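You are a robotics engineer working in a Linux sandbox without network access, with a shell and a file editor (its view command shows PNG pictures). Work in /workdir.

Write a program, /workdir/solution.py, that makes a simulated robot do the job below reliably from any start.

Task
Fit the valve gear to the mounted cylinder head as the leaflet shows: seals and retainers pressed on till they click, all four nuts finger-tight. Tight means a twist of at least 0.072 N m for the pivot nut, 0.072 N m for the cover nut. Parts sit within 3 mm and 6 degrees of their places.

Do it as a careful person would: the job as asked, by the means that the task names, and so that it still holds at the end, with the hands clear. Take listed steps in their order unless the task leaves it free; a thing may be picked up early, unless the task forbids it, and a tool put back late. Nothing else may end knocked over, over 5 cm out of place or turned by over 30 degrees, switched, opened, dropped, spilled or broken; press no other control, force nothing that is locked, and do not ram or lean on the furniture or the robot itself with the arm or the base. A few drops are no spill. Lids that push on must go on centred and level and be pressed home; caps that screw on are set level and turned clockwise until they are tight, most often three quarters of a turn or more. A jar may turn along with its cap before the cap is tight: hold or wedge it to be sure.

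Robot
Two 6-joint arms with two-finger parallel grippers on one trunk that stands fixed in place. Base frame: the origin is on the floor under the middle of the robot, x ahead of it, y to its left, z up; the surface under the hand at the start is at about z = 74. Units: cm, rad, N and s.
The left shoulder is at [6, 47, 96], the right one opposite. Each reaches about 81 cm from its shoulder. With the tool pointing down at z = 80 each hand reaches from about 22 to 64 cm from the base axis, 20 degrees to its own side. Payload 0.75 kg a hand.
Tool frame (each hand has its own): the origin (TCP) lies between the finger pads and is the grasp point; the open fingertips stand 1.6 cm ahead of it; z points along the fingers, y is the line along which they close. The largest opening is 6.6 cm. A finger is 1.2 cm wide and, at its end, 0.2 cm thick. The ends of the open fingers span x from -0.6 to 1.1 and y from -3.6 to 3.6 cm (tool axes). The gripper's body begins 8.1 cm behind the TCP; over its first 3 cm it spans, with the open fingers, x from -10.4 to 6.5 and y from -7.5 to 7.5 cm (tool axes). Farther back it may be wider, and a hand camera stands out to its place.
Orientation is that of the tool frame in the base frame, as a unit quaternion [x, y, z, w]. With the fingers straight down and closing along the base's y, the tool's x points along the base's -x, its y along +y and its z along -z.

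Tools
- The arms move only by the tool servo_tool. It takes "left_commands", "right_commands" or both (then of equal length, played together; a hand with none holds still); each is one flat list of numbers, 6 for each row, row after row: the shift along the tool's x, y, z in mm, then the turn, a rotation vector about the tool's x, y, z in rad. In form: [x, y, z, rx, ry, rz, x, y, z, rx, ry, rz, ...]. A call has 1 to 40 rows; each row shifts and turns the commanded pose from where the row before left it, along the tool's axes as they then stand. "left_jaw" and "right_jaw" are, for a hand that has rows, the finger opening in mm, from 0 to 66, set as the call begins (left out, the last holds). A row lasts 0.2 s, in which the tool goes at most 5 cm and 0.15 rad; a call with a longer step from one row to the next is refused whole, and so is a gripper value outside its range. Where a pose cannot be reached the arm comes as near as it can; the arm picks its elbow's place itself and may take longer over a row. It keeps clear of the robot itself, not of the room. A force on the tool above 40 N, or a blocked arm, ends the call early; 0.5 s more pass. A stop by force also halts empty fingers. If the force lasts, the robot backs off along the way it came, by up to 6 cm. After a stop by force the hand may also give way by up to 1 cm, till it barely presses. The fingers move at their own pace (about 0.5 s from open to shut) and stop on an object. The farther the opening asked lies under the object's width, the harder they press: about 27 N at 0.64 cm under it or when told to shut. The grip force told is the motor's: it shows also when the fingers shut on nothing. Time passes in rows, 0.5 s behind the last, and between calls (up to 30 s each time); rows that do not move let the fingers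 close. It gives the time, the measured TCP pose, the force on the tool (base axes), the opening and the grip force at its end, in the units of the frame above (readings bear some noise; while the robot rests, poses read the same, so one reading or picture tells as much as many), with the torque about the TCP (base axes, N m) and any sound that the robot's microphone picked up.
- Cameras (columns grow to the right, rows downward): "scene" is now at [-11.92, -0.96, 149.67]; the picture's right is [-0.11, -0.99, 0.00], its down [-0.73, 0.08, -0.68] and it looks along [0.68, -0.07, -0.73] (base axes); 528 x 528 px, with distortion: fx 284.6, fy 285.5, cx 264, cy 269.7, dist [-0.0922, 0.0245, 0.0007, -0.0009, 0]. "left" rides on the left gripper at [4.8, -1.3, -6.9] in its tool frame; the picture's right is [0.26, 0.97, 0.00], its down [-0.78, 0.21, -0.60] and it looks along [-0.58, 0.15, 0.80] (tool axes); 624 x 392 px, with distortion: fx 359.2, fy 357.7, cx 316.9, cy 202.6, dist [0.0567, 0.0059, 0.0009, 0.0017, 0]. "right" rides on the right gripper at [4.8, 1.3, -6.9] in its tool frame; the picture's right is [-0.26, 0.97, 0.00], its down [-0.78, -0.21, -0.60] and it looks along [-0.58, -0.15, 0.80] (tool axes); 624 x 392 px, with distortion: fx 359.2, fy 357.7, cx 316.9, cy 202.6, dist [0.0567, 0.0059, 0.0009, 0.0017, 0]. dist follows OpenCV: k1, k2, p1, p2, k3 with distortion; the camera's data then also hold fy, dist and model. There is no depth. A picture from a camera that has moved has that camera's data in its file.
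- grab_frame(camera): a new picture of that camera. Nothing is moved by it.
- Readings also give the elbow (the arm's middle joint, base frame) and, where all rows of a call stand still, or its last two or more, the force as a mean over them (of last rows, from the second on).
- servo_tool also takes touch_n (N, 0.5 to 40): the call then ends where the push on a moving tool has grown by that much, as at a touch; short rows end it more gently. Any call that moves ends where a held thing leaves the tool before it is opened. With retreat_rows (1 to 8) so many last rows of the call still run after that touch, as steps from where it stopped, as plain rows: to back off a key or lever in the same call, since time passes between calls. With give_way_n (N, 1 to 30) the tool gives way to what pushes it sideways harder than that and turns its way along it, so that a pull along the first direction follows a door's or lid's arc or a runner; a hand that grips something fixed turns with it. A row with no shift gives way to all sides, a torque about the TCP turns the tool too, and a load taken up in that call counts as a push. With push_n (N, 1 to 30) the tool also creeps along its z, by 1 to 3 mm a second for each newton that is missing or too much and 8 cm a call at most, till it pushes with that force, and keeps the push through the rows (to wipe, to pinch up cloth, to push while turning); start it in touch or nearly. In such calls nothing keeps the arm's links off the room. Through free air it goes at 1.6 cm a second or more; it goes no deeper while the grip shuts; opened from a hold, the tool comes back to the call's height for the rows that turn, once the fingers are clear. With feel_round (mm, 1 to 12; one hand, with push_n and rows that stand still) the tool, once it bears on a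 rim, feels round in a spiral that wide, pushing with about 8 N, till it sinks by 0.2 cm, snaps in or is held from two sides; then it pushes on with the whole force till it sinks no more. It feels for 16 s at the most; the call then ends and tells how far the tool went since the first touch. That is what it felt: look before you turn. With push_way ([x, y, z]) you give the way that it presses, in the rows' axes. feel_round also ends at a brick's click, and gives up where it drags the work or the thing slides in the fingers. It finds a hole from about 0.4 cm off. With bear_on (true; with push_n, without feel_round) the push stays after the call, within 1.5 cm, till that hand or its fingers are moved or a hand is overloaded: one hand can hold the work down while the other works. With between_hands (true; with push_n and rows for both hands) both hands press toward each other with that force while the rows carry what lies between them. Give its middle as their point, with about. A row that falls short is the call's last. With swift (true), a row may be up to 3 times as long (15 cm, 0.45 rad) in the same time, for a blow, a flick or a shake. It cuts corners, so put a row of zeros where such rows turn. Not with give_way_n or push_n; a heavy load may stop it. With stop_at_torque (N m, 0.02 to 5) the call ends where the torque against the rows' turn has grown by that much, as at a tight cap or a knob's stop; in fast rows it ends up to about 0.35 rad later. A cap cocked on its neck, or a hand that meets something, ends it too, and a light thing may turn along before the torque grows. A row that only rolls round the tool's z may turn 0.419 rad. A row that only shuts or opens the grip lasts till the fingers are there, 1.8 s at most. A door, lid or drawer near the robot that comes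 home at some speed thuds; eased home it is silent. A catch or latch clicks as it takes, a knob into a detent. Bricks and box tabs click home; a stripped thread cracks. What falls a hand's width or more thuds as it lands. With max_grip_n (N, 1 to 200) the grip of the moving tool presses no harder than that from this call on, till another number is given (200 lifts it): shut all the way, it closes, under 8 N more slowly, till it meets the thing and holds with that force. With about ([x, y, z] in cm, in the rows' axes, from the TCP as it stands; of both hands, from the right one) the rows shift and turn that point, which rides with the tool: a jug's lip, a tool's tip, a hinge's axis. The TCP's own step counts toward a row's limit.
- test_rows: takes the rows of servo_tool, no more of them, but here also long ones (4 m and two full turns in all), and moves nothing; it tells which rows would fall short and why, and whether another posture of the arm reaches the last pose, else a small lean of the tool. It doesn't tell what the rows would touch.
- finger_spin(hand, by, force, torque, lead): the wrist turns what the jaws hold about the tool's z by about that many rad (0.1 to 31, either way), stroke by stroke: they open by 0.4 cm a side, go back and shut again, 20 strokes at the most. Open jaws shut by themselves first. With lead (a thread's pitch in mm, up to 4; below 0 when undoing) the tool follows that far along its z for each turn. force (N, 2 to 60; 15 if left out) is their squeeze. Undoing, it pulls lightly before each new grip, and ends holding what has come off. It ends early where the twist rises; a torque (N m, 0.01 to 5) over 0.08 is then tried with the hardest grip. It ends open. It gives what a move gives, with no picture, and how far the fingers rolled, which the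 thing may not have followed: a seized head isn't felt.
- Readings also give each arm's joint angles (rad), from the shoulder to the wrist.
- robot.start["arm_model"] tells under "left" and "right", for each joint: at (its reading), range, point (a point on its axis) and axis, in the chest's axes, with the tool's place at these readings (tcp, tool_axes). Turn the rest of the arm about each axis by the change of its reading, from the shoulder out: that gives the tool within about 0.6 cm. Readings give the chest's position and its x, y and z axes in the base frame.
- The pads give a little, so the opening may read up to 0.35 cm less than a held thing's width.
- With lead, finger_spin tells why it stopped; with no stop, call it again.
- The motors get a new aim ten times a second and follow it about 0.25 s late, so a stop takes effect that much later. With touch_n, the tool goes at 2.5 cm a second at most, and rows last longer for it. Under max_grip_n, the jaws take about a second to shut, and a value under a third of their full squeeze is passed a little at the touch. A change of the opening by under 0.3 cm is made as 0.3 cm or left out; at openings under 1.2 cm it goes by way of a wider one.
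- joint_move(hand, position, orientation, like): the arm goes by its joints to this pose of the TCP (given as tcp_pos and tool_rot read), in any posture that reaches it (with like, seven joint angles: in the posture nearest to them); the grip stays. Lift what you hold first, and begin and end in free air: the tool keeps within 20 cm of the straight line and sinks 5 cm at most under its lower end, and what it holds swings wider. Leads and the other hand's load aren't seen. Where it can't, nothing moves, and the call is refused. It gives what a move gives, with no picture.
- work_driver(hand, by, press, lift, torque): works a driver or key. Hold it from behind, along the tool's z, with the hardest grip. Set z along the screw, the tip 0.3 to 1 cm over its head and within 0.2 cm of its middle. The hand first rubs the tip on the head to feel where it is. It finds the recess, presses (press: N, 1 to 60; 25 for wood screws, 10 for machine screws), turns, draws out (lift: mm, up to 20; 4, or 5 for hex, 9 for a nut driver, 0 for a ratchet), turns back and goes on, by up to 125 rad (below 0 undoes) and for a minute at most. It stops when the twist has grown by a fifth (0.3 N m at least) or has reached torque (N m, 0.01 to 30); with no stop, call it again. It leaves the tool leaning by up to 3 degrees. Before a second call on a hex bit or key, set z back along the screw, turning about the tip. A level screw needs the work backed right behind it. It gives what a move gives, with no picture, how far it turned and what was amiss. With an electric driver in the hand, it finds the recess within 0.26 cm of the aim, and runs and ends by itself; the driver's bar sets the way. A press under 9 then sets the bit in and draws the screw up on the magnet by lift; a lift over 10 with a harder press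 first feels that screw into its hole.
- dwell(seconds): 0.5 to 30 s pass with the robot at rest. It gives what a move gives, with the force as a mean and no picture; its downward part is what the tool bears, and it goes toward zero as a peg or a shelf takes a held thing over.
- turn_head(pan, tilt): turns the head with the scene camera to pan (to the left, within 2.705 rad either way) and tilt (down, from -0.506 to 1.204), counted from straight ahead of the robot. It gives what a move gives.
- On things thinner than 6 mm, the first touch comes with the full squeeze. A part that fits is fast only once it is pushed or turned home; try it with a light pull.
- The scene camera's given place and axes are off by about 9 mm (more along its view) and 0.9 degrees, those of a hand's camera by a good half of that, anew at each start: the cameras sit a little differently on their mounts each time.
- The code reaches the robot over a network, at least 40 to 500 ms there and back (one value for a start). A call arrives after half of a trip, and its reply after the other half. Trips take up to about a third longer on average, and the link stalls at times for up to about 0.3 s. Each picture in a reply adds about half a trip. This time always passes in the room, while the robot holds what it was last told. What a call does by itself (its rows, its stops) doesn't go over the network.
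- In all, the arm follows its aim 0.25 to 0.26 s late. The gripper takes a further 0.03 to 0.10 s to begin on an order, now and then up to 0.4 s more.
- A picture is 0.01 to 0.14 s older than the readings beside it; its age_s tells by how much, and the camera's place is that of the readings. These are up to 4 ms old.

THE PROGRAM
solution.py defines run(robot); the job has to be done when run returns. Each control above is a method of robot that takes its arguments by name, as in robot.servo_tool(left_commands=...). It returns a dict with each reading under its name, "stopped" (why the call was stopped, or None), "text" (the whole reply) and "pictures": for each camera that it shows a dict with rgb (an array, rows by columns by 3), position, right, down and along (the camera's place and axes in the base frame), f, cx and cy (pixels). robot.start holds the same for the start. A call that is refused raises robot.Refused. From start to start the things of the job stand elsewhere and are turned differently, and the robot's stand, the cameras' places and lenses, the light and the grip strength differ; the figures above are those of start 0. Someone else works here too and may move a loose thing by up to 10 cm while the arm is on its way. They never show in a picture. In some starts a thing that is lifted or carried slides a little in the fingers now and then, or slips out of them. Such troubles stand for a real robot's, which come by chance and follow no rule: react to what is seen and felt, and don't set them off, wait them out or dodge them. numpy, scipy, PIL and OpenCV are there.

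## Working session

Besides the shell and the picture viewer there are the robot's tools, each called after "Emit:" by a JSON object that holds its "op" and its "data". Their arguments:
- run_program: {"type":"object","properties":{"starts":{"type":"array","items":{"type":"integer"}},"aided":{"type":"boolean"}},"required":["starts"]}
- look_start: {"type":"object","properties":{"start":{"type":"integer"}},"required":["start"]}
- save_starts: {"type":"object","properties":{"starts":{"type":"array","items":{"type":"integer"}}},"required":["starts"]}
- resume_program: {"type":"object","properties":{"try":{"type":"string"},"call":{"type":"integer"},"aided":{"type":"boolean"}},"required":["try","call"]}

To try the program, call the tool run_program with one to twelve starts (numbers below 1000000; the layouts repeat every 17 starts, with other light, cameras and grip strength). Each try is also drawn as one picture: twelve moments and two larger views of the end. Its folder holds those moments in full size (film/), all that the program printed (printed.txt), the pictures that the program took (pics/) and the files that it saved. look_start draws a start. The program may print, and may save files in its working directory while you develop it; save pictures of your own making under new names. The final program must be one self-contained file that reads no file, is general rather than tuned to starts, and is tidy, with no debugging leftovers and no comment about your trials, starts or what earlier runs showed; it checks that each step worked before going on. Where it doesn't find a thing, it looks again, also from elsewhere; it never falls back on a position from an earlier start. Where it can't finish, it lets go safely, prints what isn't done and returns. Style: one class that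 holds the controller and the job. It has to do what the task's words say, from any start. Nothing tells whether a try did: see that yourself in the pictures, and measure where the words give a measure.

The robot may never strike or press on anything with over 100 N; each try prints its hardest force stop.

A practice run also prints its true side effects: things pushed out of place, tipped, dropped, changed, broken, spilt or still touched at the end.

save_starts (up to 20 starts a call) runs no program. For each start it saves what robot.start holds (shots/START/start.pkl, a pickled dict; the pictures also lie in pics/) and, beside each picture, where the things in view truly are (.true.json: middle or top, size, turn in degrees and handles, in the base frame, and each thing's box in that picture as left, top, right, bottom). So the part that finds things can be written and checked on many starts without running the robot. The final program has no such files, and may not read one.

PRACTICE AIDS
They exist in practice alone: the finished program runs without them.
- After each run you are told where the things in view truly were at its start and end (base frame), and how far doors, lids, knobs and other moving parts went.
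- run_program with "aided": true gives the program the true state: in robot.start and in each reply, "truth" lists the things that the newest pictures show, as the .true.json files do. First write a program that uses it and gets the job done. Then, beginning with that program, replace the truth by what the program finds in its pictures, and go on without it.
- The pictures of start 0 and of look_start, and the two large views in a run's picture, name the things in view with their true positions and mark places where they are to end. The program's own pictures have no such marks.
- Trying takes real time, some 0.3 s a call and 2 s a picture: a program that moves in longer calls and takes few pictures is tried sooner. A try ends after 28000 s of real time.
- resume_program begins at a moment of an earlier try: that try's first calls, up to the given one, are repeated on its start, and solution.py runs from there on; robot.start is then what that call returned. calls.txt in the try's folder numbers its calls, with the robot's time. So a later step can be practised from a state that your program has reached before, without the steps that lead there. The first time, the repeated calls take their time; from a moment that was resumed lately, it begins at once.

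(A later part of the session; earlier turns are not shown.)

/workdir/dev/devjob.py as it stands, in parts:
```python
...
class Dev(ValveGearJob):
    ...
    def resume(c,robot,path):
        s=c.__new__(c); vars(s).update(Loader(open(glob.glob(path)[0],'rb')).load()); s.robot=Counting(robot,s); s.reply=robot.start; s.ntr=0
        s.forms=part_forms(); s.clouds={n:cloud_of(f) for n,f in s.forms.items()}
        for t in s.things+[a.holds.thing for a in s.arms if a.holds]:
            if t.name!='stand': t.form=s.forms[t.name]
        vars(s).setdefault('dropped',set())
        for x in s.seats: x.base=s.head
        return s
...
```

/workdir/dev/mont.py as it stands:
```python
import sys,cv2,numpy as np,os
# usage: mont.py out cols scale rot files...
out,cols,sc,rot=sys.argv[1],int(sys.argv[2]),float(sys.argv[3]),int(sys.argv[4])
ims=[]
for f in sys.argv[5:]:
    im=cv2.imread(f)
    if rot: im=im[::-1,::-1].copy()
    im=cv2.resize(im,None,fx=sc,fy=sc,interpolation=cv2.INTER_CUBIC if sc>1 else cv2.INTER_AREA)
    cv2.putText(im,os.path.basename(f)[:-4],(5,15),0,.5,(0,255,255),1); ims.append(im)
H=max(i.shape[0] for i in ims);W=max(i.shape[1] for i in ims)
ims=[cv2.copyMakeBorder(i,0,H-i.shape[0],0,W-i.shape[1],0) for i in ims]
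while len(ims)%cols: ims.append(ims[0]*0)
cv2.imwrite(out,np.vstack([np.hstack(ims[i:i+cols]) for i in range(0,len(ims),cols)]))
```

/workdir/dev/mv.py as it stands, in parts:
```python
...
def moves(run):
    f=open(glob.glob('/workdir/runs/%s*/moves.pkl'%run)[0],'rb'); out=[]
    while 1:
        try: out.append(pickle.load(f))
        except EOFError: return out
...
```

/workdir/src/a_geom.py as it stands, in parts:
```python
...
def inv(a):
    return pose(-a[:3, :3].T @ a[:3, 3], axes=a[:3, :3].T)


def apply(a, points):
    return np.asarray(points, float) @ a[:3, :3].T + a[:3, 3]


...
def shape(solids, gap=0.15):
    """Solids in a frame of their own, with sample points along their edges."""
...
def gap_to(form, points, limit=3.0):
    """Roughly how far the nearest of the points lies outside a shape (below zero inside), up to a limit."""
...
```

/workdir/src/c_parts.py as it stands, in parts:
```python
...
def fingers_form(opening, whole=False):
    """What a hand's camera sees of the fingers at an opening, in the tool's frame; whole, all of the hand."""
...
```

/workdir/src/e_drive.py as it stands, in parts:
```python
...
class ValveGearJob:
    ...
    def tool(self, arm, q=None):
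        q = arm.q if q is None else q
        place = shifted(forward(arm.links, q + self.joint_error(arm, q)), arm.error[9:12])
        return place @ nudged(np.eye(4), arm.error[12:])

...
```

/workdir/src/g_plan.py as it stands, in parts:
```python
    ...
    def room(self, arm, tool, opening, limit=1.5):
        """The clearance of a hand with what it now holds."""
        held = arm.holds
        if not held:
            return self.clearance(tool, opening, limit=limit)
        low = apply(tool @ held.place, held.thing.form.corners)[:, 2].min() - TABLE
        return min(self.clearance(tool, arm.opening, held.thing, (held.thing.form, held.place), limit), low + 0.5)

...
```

```bash
cd /workdir; for s in 1 4 14 5; do echo "=== $s"; sed -n '/CHECKPOINT S/,$p' runs/029_start$s/log.txt | grep -vE "^\S+ #\S+ +(v[0-9]+ |explored|finds|over|down|shove option)" | cut -c1-200 | head -42; done
```

```text
=== 1
244 #70 CHECKPOINT S call 70
244 #70 SHOVE rocker [61.53 20.68] [-1.65  3.97  0.  ] left rod 20.0 True
244 #70   before TRUE [-7.  -9.7  0. ] yaw 151 tilt 0
273 #79 gripped rod 0.45 30.3
342 #98   after TRUE [9.7 1.5 0. ] yaw 49 tilt 0 expected [11.02 -1.16]
342 #98 SHOVE rocker [60.15 23.13] [1.64 3.97 0.  ] left rod 19.56 True
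342 #98   before TRUE [9.7 1.5 0. ] yaw 49 tilt 0
378 #108   after TRUE [9.6 2.7 0. ] yaw 43 tilt 0 expected [9.76 1.45]
378 #108 SHOVE rocker [60.01 24.35] [1.65 3.97 0.  ] left rod 19.51 True
378 #108   before TRUE [9.6 2.7 0. ] yaw 43 tilt 0
428 #126   after TRUE [-7.  -9.7  0. ] yaw 151 tilt 0 expected [9.59 2.74]
441 #136     past mm [-0.4 -0.6] z 2.45 deg [-0.1  0.6  0. ] F [ 1. -0.  2.] w 0.45 TRUE [-9.6 24.1  2.6] yaw 10 tilt 1
468 #142 FINISHED
468 #142 cpu 125.41
=== 4
239 #70 CHECKPOINT S call 70
239 #70 SHOVE retainer [62.08  5.42] [-0.06  4.3   0.  ] left rod 40.0 True
239 #70   before TRUE [11.4 -2.1  0. ] yaw -111 tilt 0
280 #78 gripped rod 0.48 26.3
306 #89   after TRUE [10.6  0.3  0. ] yaw -91 tilt 0 expected [11.74  1.3 ]
306 #89 SHOVE retainer [60.8   7.94] [1.59 3.99 0.  ] left rod 41.49 True
306 #89   before TRUE [10.6  0.3  0. ] yaw -91 tilt 0
339 #95   !! servo_tool ['stopped in row 12 (left hand): the force on the tool passed its limit at 40 N (the readings are from after the stop); the commanded pose is now the measured one']
342 #96   !! servo_tool ['stopped in row 11 (left hand): the force on the tool passed its limit at 48 N (the readings are from after the stop); the commanded pose is now the measured one']
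344 #97   !! servo_tool ['stopped in row 4 (left hand): the force on the tool passed its limit at 49 N (the readings are from after the stop); the commanded pose is now the measured one']
346 #97 TROUBLE the arm was stopped on its way
346 #97 CHECKPOINT t01 call 97
366 #109     past mm [-0.2 -0.7] z 3.34 deg [-0.1  0.8  0.2] F [ 8. -4. 19.] w 0.48 TRUE [-9.5 20.1  3.4] yaw 5 tilt 3
381 #118     past mm [0.7 0.4] z 2.63 deg [ 0.3  0.  -0. ] F [ 4. -3.  1.] w 0.48 TRUE [-9.4 20.   2.6] yaw 5 tilt 1
405 #125 FINISHED
405 #125 cpu 144.34
=== 14
238 #66 CHECKPOINT S call 66
238 #66 SHOVE rocker [ 48.9  -26.29] [-4.3  -0.04  0.  ] right fingers 40.0 True
238 #66   before TRUE [-0.8 -8.6  0. ] yaw -6 tilt 0
297 #75   after TRUE [-4.1 -8.4  0. ] yaw -9 tilt 0 expected [-0.77 -8.63]
297 #75 SHOVE rocker [ 45.67 -26.03] [-4.3  -0.03  0.  ] right fingers 30.0 True
297 #75   before TRUE [-4.1 -8.4  0. ] yaw -9 tilt 0
357 #84   after TRUE [-7.4 -8.2  0. ] yaw -1 tilt 0 expected [-4.02 -8.4 ]
357 #84 SHOVE pivot nut [ 57.48 -13.43] [ 0.03 -4.3   0.  ] right rod 20.0 True
357 #84   before TRUE [-8.2 -3.9  0. ] yaw -177 tilt 0
397 #92 gripped rod 0.45 33.1
425 #103   after TRUE [8.4 1.  0. ] yaw -66 tilt 0 expected [7.68 3.99]
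425 #103 SHOVE pivot nut [ 58.01 -16.54] [ 1.68 -3.96  0.  ] right rod 19.28 True
425 #103   before TRUE [8.4 1.  0. ] yaw -66 tilt 0
506 #122   after TRUE [ 9.9 -1.6  0. ] yaw -48 tilt 0 expected [8.24 1.07]
526 #132     past mm [2.  1.2] z 2.22 deg [ 0.5 -0.6 -0.3] F [-4. -5. -0.] w 0.47 TRUE [-9.6 19.9  2.4] yaw -4 tilt 1
533 #136 SHOVE cover nut [58.29 -6.47] [-1.68  3.96  0.  ] right rod 25.0 True
533 #136   before TRUE [ 8.7 11.1  0. ] yaw -1 tilt 0
572 #144 gripped rod 0.45 33.1
608 #156   after TRUE [ 7.7 13.9  0. ] yaw -14 tilt 0 expected [ 8.59 11.19]
640 #166     past mm [-2.9 -3.4] z 3.09 deg [-0.8  0.6  0. ] F [1. 0. 8.] w 0.45 TRUE [-9.1 20.1  3.4] yaw 28 tilt 3
656 #176     past mm [-1.4 -1.9] z 3.12 deg [ 0.3 -0.   0.2] F [0. 1. 9.] w 0.47 TRUE [-9.2 20.   3.4] yaw 31 tilt 2
672 #185     past mm [-1.3 -1.9] z 3.04 deg [ 0.6 -0.1 -0. ] F [1. 2. 9.] w 0.47 TRUE [-9.2 20.1  3.4] yaw 32 tilt 1
686 #193     past mm [ 1.8 -1.7] z 2.41 deg [-0.8  0.1 -0. ] F [1. 4. 1.] w 0.47 TRUE [-9.6 19.9  2.7] yaw 33 tilt 2
705 #199 FINISHED
705 #199 cpu 356.57
=== 5
219 #56 CHECKPOINT S call 56
219 #56 SHOVE cover [51.32 21.18] [-0.03 -4.3   0.  ] left fingers 20.0 True
219 #56   before TRUE [ 6.  29.9  0. ] yaw -172 tilt 0
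278 #65   after TRUE [ 5.6 27.2  0. ] yaw -168 tilt 0 expected [ 6.18 26.51]
278 #65 SHOVE cover [51.03 18.47] [-1.67 -3.96  0.  ] left fingers 20.0 True
278 #65   before TRUE [ 5.6 27.2  0. ] yaw -168 tilt 0
333 #74   after TRUE [ 4.5 24.2  0. ] yaw -167 tilt 0 expected [ 5.77 27.28]
333 #74 SHOVE cover [49.81 15.4 ] [-1.67 -3.96  0.  ] left fingers 20.0 True
333 #74   before TRUE [ 4.5 24.2  0. ] yaw -167 tilt 0
387 #82   after TRUE [ 3.6 21.   0. ] yaw -166 tilt 0 expected [ 4.58 24.23]
415 #84 FINISHED
415 #84 cpu 438.04
```

```bash
cd /workdir; sed -n '/#89 SHOVE/,/#110/p' runs/029_start4/log.txt | cut -c1-170 | head -30; sed -n '90,98p' runs/029_start4/calls.txt | cut -c1-200;  sed -n '/#156   after/,/#193/p' runs/029_start14/log.txt | cut -c1-150 | head -30
```

```text
306 #89 SHOVE retainer [60.8   7.94] [1.59 3.99 0.  ] left rod 41.49 True
306 #89   before TRUE [10.6  0.3  0. ] yaw -91 tilt 0
333 #91   v36 rod score 0.86 len 32 sur 0.2 mm [-0.3  0.3  0.1] deg [ 0.2  0.2 -0. ]
333 #91   v36 retainer score 0.26 len 41 sur 4.1 mm [-38.7  13.2   4.4] deg [ 0.3 -0.8  0.7]
333 #91   v36 head score 0.77 len 259 sur 0.7 mm [-0.1 -0.5 -0.2] deg [-0.  -0.1 -0.2]
339 #95   !! servo_tool ['stopped in row 12 (left hand): the force on the tool passed its limit at 40 N (the readings are from after the stop); the commanded pose is now 
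342 #96   !! servo_tool ['stopped in row 11 (left hand): the force on the tool passed its limit at 48 N (the readings are from after the stop); the commanded pose is now 
344 #97   !! servo_tool ['stopped in row 4 (left hand): the force on the tool passed its limit at 49 N (the readings are from after the stop); the commanded pose is now t
346 #97 TROUBLE the arm was stopped on its way
346 #97 CHECKPOINT t01 call 97
350 #100   v37 rod score 0.89 len 32 sur 0.2 mm [-0.1 -0.3  0.1] deg [-0.1  0.1  0. ]
359 #103   v38 rod score 0.85 len 24 sur 1.0 mm [-3.6  1.9 -0.5] deg [1.2 2.2 0. ]
359 #103   v38 stand score 0.70 len 60 sur 2.1 mm [-0.2  1.2  0.9] deg [0.8 0.1 0.7]
360 #105   v39 rod score 0.84 len 28 sur 0.3 mm [-0.6  0.3 -0.2] deg [0.1 0.3 0. ]
360 #105   v39 stand score 0.74 len 74 sur 3.7 mm [-0.8  1.1  2.1] deg [1.1 0.9 1.9]
362 #106     over 3.00 mm [-0.4  0.3] z 3.53 deg [0.1 0.1 0. ] F [-8.  5.  0.] w 0.48
366 #109   v40 rod score 0.83 len 29 sur 0.6 mm [ 1.4  0.2 -0.1] deg [ 0.1 -0.9 -0. ]
366 #109   v40 stand score 0.78 len 72 sur 2.9 mm [-0.4  0.8  1.1] deg [1.  0.9 1.4]
366 #109     past mm [-0.2 -0.7] z 3.34 deg [-0.1  0.8  0.2] F [ 8. -4. 19.] w 0.48 TRUE [-9.5 20.1  3.4] yaw 5 tilt 3
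368 #111   v41 rod score 0.83 len 29 sur 0.3 mm [-0.4  0.5 -0. ] deg [0.2 0.2 0. ]
368 #111   v41 stand score 0.78 len 76 sur 2.8 mm [-0.7  0.9  0.9] deg [1.  0.8 1.1]
372 #115     over 3.00 mm [-1.1  0.9] z 3.38 deg [-0.1  0.1  0.1] F [ 6. -4. -2.] w 0.48
381 #118   v42 rod score 0.84 len 30 sur 0.7 mm [ 0.2 -0.4 -0.3] deg [-0.4 -0.3 -0. ]
381 #118   v42 stand score 0.73 len 83 sur 2.5 mm [-0.7  0.9  0.1] deg [0.8 0.8 1. ]
381 #118     past mm [0.7 0.4] z 2.63 deg [ 0.3  0.  -0. ] F [ 4. -3.  1.] w 0.48 TRUE [-9.4 20.   2.6] yaw 5 tilt 1
383 #119     down mm [0.6 0.4] z 1.79 deg [ 0.  -0.1 -0.1] F [-2.  2.  1.] w 0.48
385 #120     down mm [0.2 0.5] z 0.98 deg [0.1 0.2 0.1] F [ 1. -2.  3.] w 0.48
386 #121     down mm [0.1 0.7] z 0.68 deg [ 0.  -0.1 -0. ] F [-10.   4.   2.] w 0.48
405 #125 FINISHED
405 #125 cpu 144.34
90 333.3 s servo_tool
91 333.5 s grab_frame
92 337.0 s servo_tool
93 337.9 s servo_tool
94 338.7 s servo_tool
95 341.8 s servo_tool
96 344.5 s servo_tool
97 346.4 s servo_tool
98 348.0 s dwell
608 #156   after TRUE [ 7.7 13.9  0. ] yaw -14 tilt 0 expected [ 8.59 11.19]
608 #157   v54 rod score 0.81 len 21 sur 0.2 mm [-0.1  0.2  0.1] deg [0.1 0.  0.1]
632 #159   v55 rod score 0.81 len 21 sur 0.6 mm [-0.9 -1.2 -0.2] deg [-0.6  0.4  0.1]
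632 #159   v55 stand score 0.68 len 96 sur 1.4 mm [ 0.2 -0.4  1.7] deg [ 0.6 -0.3 -0.1]
634 #161   v56 rod score 0.83 len 21 sur 0.4 mm [-0.6 -0.1 -0.1] deg [-0.1  0.3  0. ]
634 #161   v56 stand score 0.63 len 106 sur 1.8 mm [ 0.3 -0.3  2.2] deg [ 0.7 -0.3 -0.2]
636 #163     over 3.00 mm [-0.3  0.1] z 3.11 deg [-0.   0.3  0.1] F [ 3.  4. -0.] w 0.45
640 #166   v57 rod score 0.81 len 21 sur 0.3 mm [-0.4  0.3  0. ] deg [0.2 0.2 0. ]
640 #166   v57 stand score 0.64 len 102 sur 1.7 mm [ 0.3 -0.3  2.1] deg [ 0.7 -0.2 -0.1]
640 #166     past mm [-2.9 -3.4] z 3.09 deg [-0.8  0.6  0. ] F [1. 0. 8.] w 0.45 TRUE [-9.1 20.1  3.4] yaw 28 tilt 3
641 #168   v58 rod score 0.83 len 20 sur 0.4 mm [-0.4  0.1  0.1] deg [0.1 0.2 0. ]
641 #168   v58 stand score 0.62 len 121 sur 1.7 mm [ 0.2 -0.5  2. ] deg [ 0.7 -0.3  0.1]
645 #172     over 3.00 mm [-0.   0.2] z 3.21 deg [0.1 0.  0.1] F [ 2.  3. -3.] w 0.45
656 #176   v59 rod score 0.89 len 21 sur 0.5 mm [-0.9 -1.8 -0. ] deg [-1.1  0.6 -0. ]
656 #176   v59 stand score 0.64 len 97 sur 1.5 mm [0.3 0.  1.5] deg [ 0.7 -0.3 -0.1]
656 #176     past mm [-1.4 -1.9] z 3.12 deg [ 0.3 -0.   0.2] F [0. 1. 9.] w 0.47 TRUE [-9.2 20.   3.4] yaw 31 tilt 2
657 #178   v60 rod score 0.89 len 21 sur 0.0 mm [ 0.  0. -0.] deg [ 0. -0. -0.]
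657 #178   v60 stand score 0.61 len 123 sur 1.9 mm [ 0.3 -0.2  2.4] deg [ 0.7 -0.3 -0. ]
660 #181     over 3.00 mm [-0.2 -0.7] z 3.24 deg [ 0.1 -0.   0. ] F [-1. -0. -1.] w 0.47
672 #185   v61 rod score 0.85 len 22 sur 0.5 mm [-0.8 -2.1  0. ] deg [-1.2  0.5 -0. ]
672 #185   v61 stand score 0.61 len 120 sur 1.6 mm [ 0.1 -0.4  2. ] deg [ 0.7 -0.2 -0. ]
672 #185     past mm [-1.3 -1.9] z 3.04 deg [ 0.6 -0.1 -0. ] F [1. 2. 9.] w 0.47 TRUE [-9.2 20.1  3.4] yaw 32 tilt 1
673 #187   v62 rod score 0.84 len 21 sur 0.1 mm [ 0.2 -0.1  0. ] deg [-0.  -0.1  0. ]
673 #187   v62 stand score 0.62 len 118 sur 1.5 mm [ 0.5 -0.2  1.6] deg [ 0.6 -0.3  0.1]
675 #189     over 3.00 mm [0.5 0.1] z 3.37 deg [-0.   0.2  0.3] F [ 2.  2. -0.] w 0.47
686 #193   v63 rod score 0.84 len 21 sur 0.3 mm [ 0.3  1.4 -0. ] deg [ 0.8 -0.2  0. ]
```

```bash
cd /workdir; python3 dev/mont.py dev/m1.png 2 0.8 0 runs/029_start4/v036.jpg runs/029_start4/v037.jpg runs/029_start4/v040.jpg runs/029_start14/v057.jpg; cat dev/mv.py; python3 dev/mv.py 029_start4 306 347 | cut -c1-220
```

```text
import sys; sys.path.insert(0,'/workdir/dev')
from common import *
load(globals(),['a_geom.py','b_view.py','c_parts.py','d_arm.py'])
def moves(run):
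    f=open(glob.glob('/workdir/runs/%s*/moves.pkl'%run)[0],'rb'); out=[]
    while 1:
        try: out.append(pickle.load(f))
        except EOFError: return out
if __name__=='__main__':
    for m in moves(sys.argv[1]):
        if float(sys.argv[2])<=m['t1']<=float(sys.argv[3]):
            L=Record(**m['links']); g=m['path'][-1]
            d=step_between(forward(L,g),forward(L,m['q1']))
            print('%.0f %-12s'%(m['t1'],m['by']),'q',m['q1'].round(2) if len(sys.argv)>4 else '','move',np.degrees(g-m['q0']).round(1),'aim-q',np.degrees(m['aim']-m['q1']).round(2),'miss',np.degrees(m['q1']-g).round(2),(d[:3]*10).round(1))
306 travel       q  move [ -7.1  15.  -29.2   4.9   8.5 -12.5] aim-q [-0.24 -0.88  0.09 -0.15 -0.19  0.43] miss [ 0.06  0.46 -1.06  0.04  0.63 -0.58] [0.3 0.2 0.9]
333 travel       q  move [ -8.1  -4.9  16.5  10.1 -16.4 -11.3] aim-q [-0.16 -3.6   0.73 -0.13 -0.4   0.19] miss [-0.04  0.46 -0.82  0.14  0.34 -0.25] [ 0.7 -1.1 -0.3]
337 shove        q  move [ 0.   1.6  2.8 -2.1 -3.7  3.5] aim-q [ 0.03 -0.73  0.35 -0.2  -0.24  0.37] miss [-0.05  0.21 -0.32 -0.11  0.1  -0.07] [-0.1 -1.1 -0.3]
338 settle       q  move [ 0.1  0.2  0.5 -0.2 -0.6  0.5] aim-q [ 0.12 -0.76  0.24 -0.18 -0.52  0.24] miss [ 0.04  0.18 -0.16 -0.1   0.37  0.07] [-0.8  0.1 -1.3]
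339 settle       q  move [-0.  -0.2  0.2  0.1 -0.4 -0.1] aim-q [-0.24 -3.02 -0.53 -0.02  0.11  0.04] miss [ 0.04 -0.27  0.61  0.02 -0.26 -0.03] [-0.4  1.3 -0.6]
342 shove        q  move [ 4.2 -0.8  1.5 -1.9  2.1  4.9] aim-q [-0.02 -1.93 -0.34 -0.16  0.05  0.16] miss [-3.6   0.47 -0.27 -0.25 -2.43 -4.66] [-16.1 -34.8  -1.2]
344 shove        q  move [ 3.  -3.  -1.6  2.5  5.5  0.6] aim-q [-0.02 -1.93 -0.34 -0.16  0.05  0.16] miss [-2.94  3.12  1.5  -2.63 -5.37 -0.81] [-13.5 -29.  -36.5]
```

View /workdir/dev/m1.png

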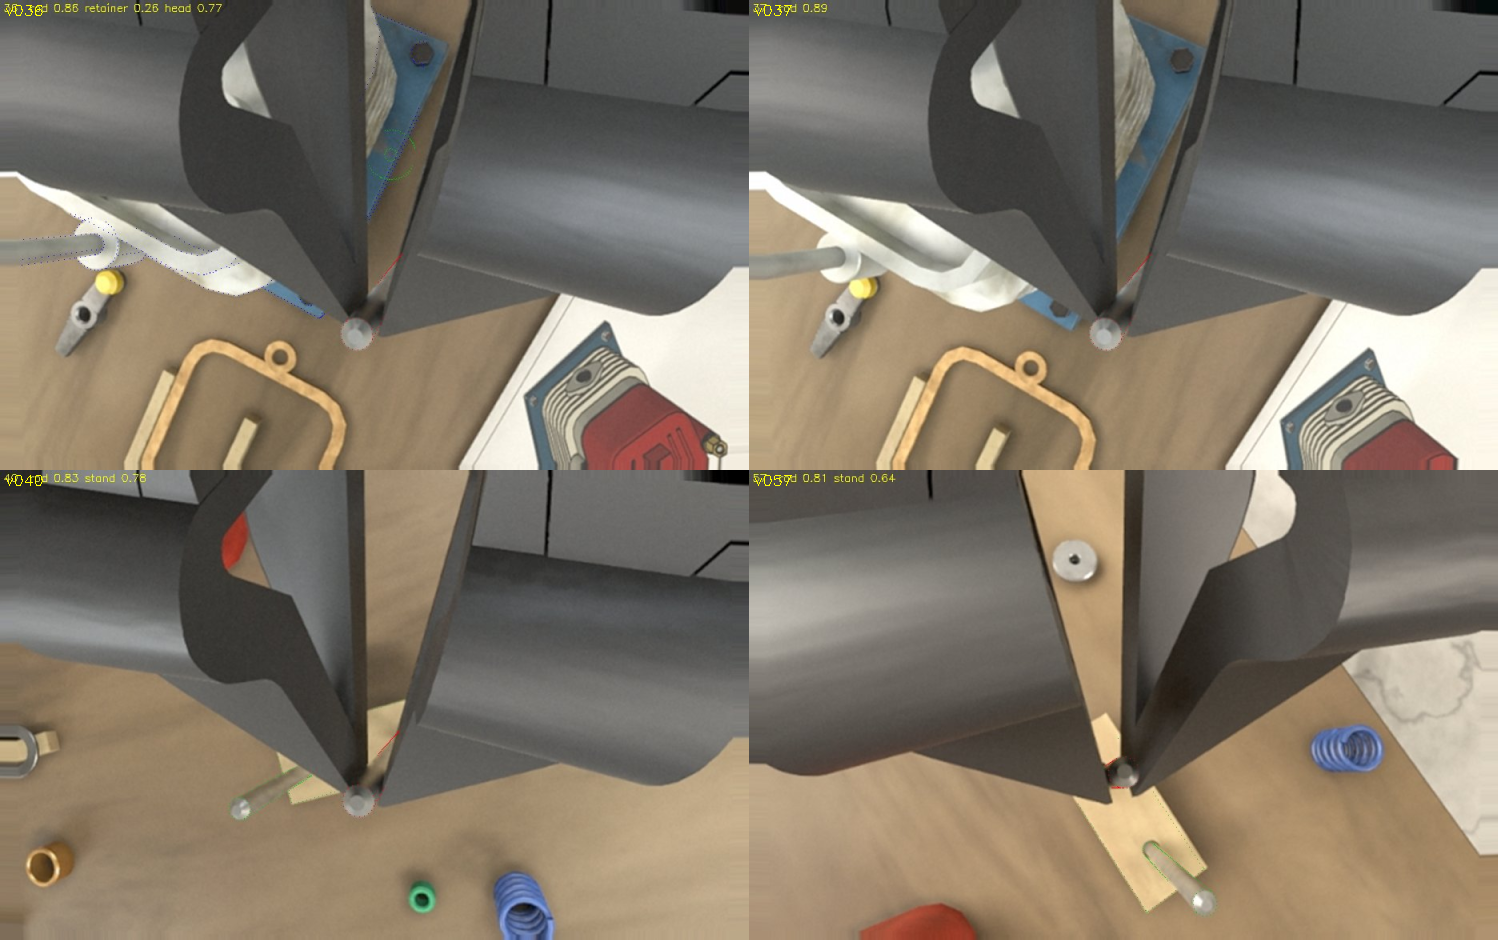

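```bash
cd /workdir; ls runs/029_start4/film; cat > dev/t.py <<'EOF'
exec(open('/workdir/dev/devjob.py').read())
from mv import moves
class R: start=None; Refused=KeyError
J=Dev.resume(R,'/workdir/runs/029_start4/ck_t01.pkl'); arm=J.arms[0]
for m in moves('029_start4'):
    if 337<m['t1']<345:
      for q in (m['q1'],m['path'][-1]):
        T=J.tool(arm,q); print(round(m['t1']),'tool',(inv(J.head.pose)@T)[:3,3],'z',T[:3,2],'x',T[:3,0],'room',round(J.room(arm,T,.45,3),2))
        pts=apply(J.head.pose,J.clouds['head']); loc=apply(inv(T),pts); H=fingers_form(.5,True)
        print('    gaps',[round(gap_to(shape([b]),loc,9),1) for b in H.solids],'stud tips in tool',apply(inv(T)@J.head.pose,[[0,5.7,16],[.4,2.2,14],[5,5.1,9.3]]).round(1).tolist())
print([(t.name,(t.pose-J.head.pose)[:2,3].round(1).tolist()) for t in J.things])
EOF
python3 dev/t.py; cat dev/body.py | head -30
```

```text
00_0s.png
01_13s.png
02_34s.png
03_59s.png
04_81s.png
05_116s.png
06_142s.png
07_179s.png
08_215s.png
09_289s.png
10_353s.png
11_405s.png
338 tool [ 9.31 -1.06 10.12] z [ 0.16 -0.64 -0.75] x [ 0.22 -0.72  0.66] room 0.77
    gaps [np.float64(2.1), np.float64(1.7), np.float64(1.8), np.float64(2.1), np.float64(3.2), np.float64(3.1), np.float64(3.6), np.float64(3.6), np.float64(0.9), np.float64(5.1), np.float64(3.5), np.float64(4.1)] stud tips in tool [[-2.9, 7.4, -10.2], [-1.6, 7.9, -6.3], [-5.9, 2.6, -4.0]]
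338 tool [ 9.4  -1.07 10.25] z [ 0.16 -0.64 -0.75] x [ 0.22 -0.72  0.66] room 0.9
    gaps [np.float64(2.1), np.float64(1.8), np.float64(1.8), np.float64(2.2), np.float64(3.3), np.float64(3.2), np.float64(3.7), np.float64(3.7), np.float64(1.0), np.float64(5.1), np.float64(3.5), np.float64(4.1)] stud tips in tool [[-3.0, 7.4, -10.1], [-1.7, 7.9, -6.3], [-6.0, 2.6, -4.0]]
339 tool [ 9.35 -0.94 10.19] z [ 0.17 -0.64 -0.75] x [ 0.22 -0.72  0.66] room 0.84
    gaps [np.float64(2.1), np.float64(1.7), np.float64(1.8), np.float64(2.1), np.float64(3.2), np.float64(3.2), np.float64(3.7), np.float64(3.6), np.float64(0.9), np.float64(5.1), np.float64(3.5), np.float64(4.1)] stud tips in tool [[-2.9, 7.4, -10.1], [-1.6, 7.9, -6.3], [-5.8, 2.6, -3.9]]
339 tool [ 9.4  -1.07 10.25] z [ 0.16 -0.64 -0.75] x [ 0.22 -0.72  0.66] room 0.9
    gaps [np.float64(2.1), np.float64(1.8), np.float64(1.8), np.float64(2.2), np.float64(3.3), np.float64(3.2), np.float64(3.7), np.float64(3.7), np.float64(1.0), np.float64(5.1), np.float64(3.5), np.float64(4.1)] stud tips in tool [[-3.0, 7.4, -10.1], [-1.7, 7.9, -6.3], [-6.0, 2.6, -4.0]]
342 tool [ 9.44 -0.56 10.12] z [ 0.16 -0.66 -0.74] x [ 0.25 -0.69  0.67] room 0.66
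    gaps [np.float64(2.1), np.float64(1.7), np.float64(2.0), np.float64(2.1), np.float64(3.2), np.float64(3.1), np.float64(3.6), np.float64(3.6), np.float64(0.7), np.float64(5.1), np.float64(3.5), np.float64(4.1)] stud tips in tool [[-2.7, 7.6, -9.9], [-1.5, 8.1, -6.1], [-5.6, 2.6, -3.8]]
342 tool [11.04  2.9  10.25] z [ 0.16 -0.64 -0.75] x [ 0.22 -0.72  0.66] room 0.9
    gaps [np.float64(3.7), np.float64(3.5), np.float64(2.7), np.float64(3.1), np.float64(4.9), np.float64(4.9), np.float64(5.4), np.float64(5.5), np.float64(2.2), np.float64(5.5), np.float64(6.1), np.float64(6.7)] stud tips in tool [[-0.5, 10.1, -7.8], [0.8, 10.5, -4.0], [-3.5, 5.2, -1.7]]
344 tool [ 9.45 -0.54 10.1 ] z [ 0.16 -0.66 -0.74] x [ 0.26 -0.69  0.68] room 0.66
    gaps [np.float64(2.1), np.float64(1.7), np.float64(2.0), np.float64(2.1), np.float64(3.2), np.float64(3.1), np.float64(3.6), np.float64(3.6), np.float64(0.7), np.float64(5.1), np.float64(3.5), np.float64(4.1)] stud tips in tool [[-2.7, 7.6, -9.9], [-1.5, 8.1, -6.1], [-5.6, 2.6, -3.8]]
344 tool [10.81  2.35 13.75] z [ 0.16 -0.64 -0.75] x [ 0.22 -0.72  0.66] room 2.37
    gaps [np.float64(4.6), np.float64(4.5), np.float64(3.6), np.float64(4.8), np.float64(4.8), np.float64(4.9), np.float64(6.0), np.float64(6.0), np.float64(2.4), np.float64(6.8), np.float64(5.7), np.float64(6.3)] stud tips in tool [[-3.1, 9.6, -5.5], [-1.9, 10.1, -1.7], [-6.1, 4.8, 0.6]]
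[('head', [0.0, 0.0]), ('leaflet', [25.3, -9.7]), ('sticks', [3.7, -20.5]), ('cover nut', [-11.8, -24.5]), ('stand', [-9.8, 21.9]), ('pivot nut', [-11.7, 15.1]), ('spring', [-2.9, 8.9]), ('rod', [-9.8, 23.9]), ('rocker', [-21.0, -5.5]), ('cover nut', [-1.4, -35.2]), ('retainer', [-11.5, 7.6]), ('spring', [-19.0, 17.1]), ('seal', [-18.1, 21.6]), ('seal', [-10.3, -30.4]), ('gasket', [6.0, -16.3]), ('rocker', [-5.6, -14.0]), ('plate', [-10.5, -7.7]), ('pivot nut', [10.9, 10.8]), ('cover', [7.1, 29.1]), ('retainer', [-4.9, 43.1]), ('retainer', [17.6, 12.2])]
exec(open('/workdir/dev/devjob.py').read())
import re
o=pickle.load(open(sorted(glob.glob('runs/018*'))[0]+'/out.pkl','rb'))
F=fingers_form(6.6,True); C=cloud_of(F,.6)
rows=[]
for name,q,T,n,t in o:
    P=apply(T,C); bad='body' in t; last=bad and re.search(r'row (\d+)',t) and int(re.search(r'row (\d+)',t).group(1))
    m=re.search(r'short by ([0-9.]+)',t); i=P[:,0].argmin()
    rows.append((bad,float(m.group(1)) if m else 0,P[i,0],abs(P[i,1]),P[i,2],np.hypot(P[:,0],P[:,1]).min(),q[4],q[5],q[2],q[1],np.hypot(T[0,3],T[1,3]),T[2,3]))
A=np.array(rows,float); b=A[:,0]>0
im=np.full((560,1500,3),255,np.uint8)
for r in A:
    c=(0,0,255) if r[0] else (0,160,0)
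    cv2.circle(im,(int(r[3]*9)+20,int(540-r[2]*14)),2+int(r[1]>1),c,-1)
    cv2.circle(im,(int((r[4]-70)*9)+520,int(540-r[2]*14)),2+int(r[1]>1),c,-1)
    cv2.circle(im,(int((r[7]+3.2)*70)+1020,int(540-r[6]*220)),2+int(r[1]>1),c,-1)
for x in range(0,36,5): cv2.putText(im,str(x),(0,540-x*14),0,.4,0)
for y in range(0,51,10): cv2.putText(im,str(y),(20+y*9,555),0,.4,0); cv2.putText(im,str(70+y),(520+y*9,555),0,.4,0)
cv2.imwrite('dev/a.png',im)
PP=[apply(T,C) for _,_,T,_,_ in o]
res=[]
for X in np.arange(14,19.1,.5):
    for Z in np.arange(84,100,1.):
        p=np.array([((P[:,0]<X)&(P[:,2]<Z)).any() for P in PP]); res.append(((b&~p).sum(),(p&~b).sum(),X,Z))
res.sort(key=lambda r:3*r[0]+r[1]); print(res[:10])
X,Z=res[0][2:]
for P,r in zip(PP,A):
    if r[0] and not ((P[:,0]<X)&(P[:,2]<Z)).any(): print(r.round(1))
```

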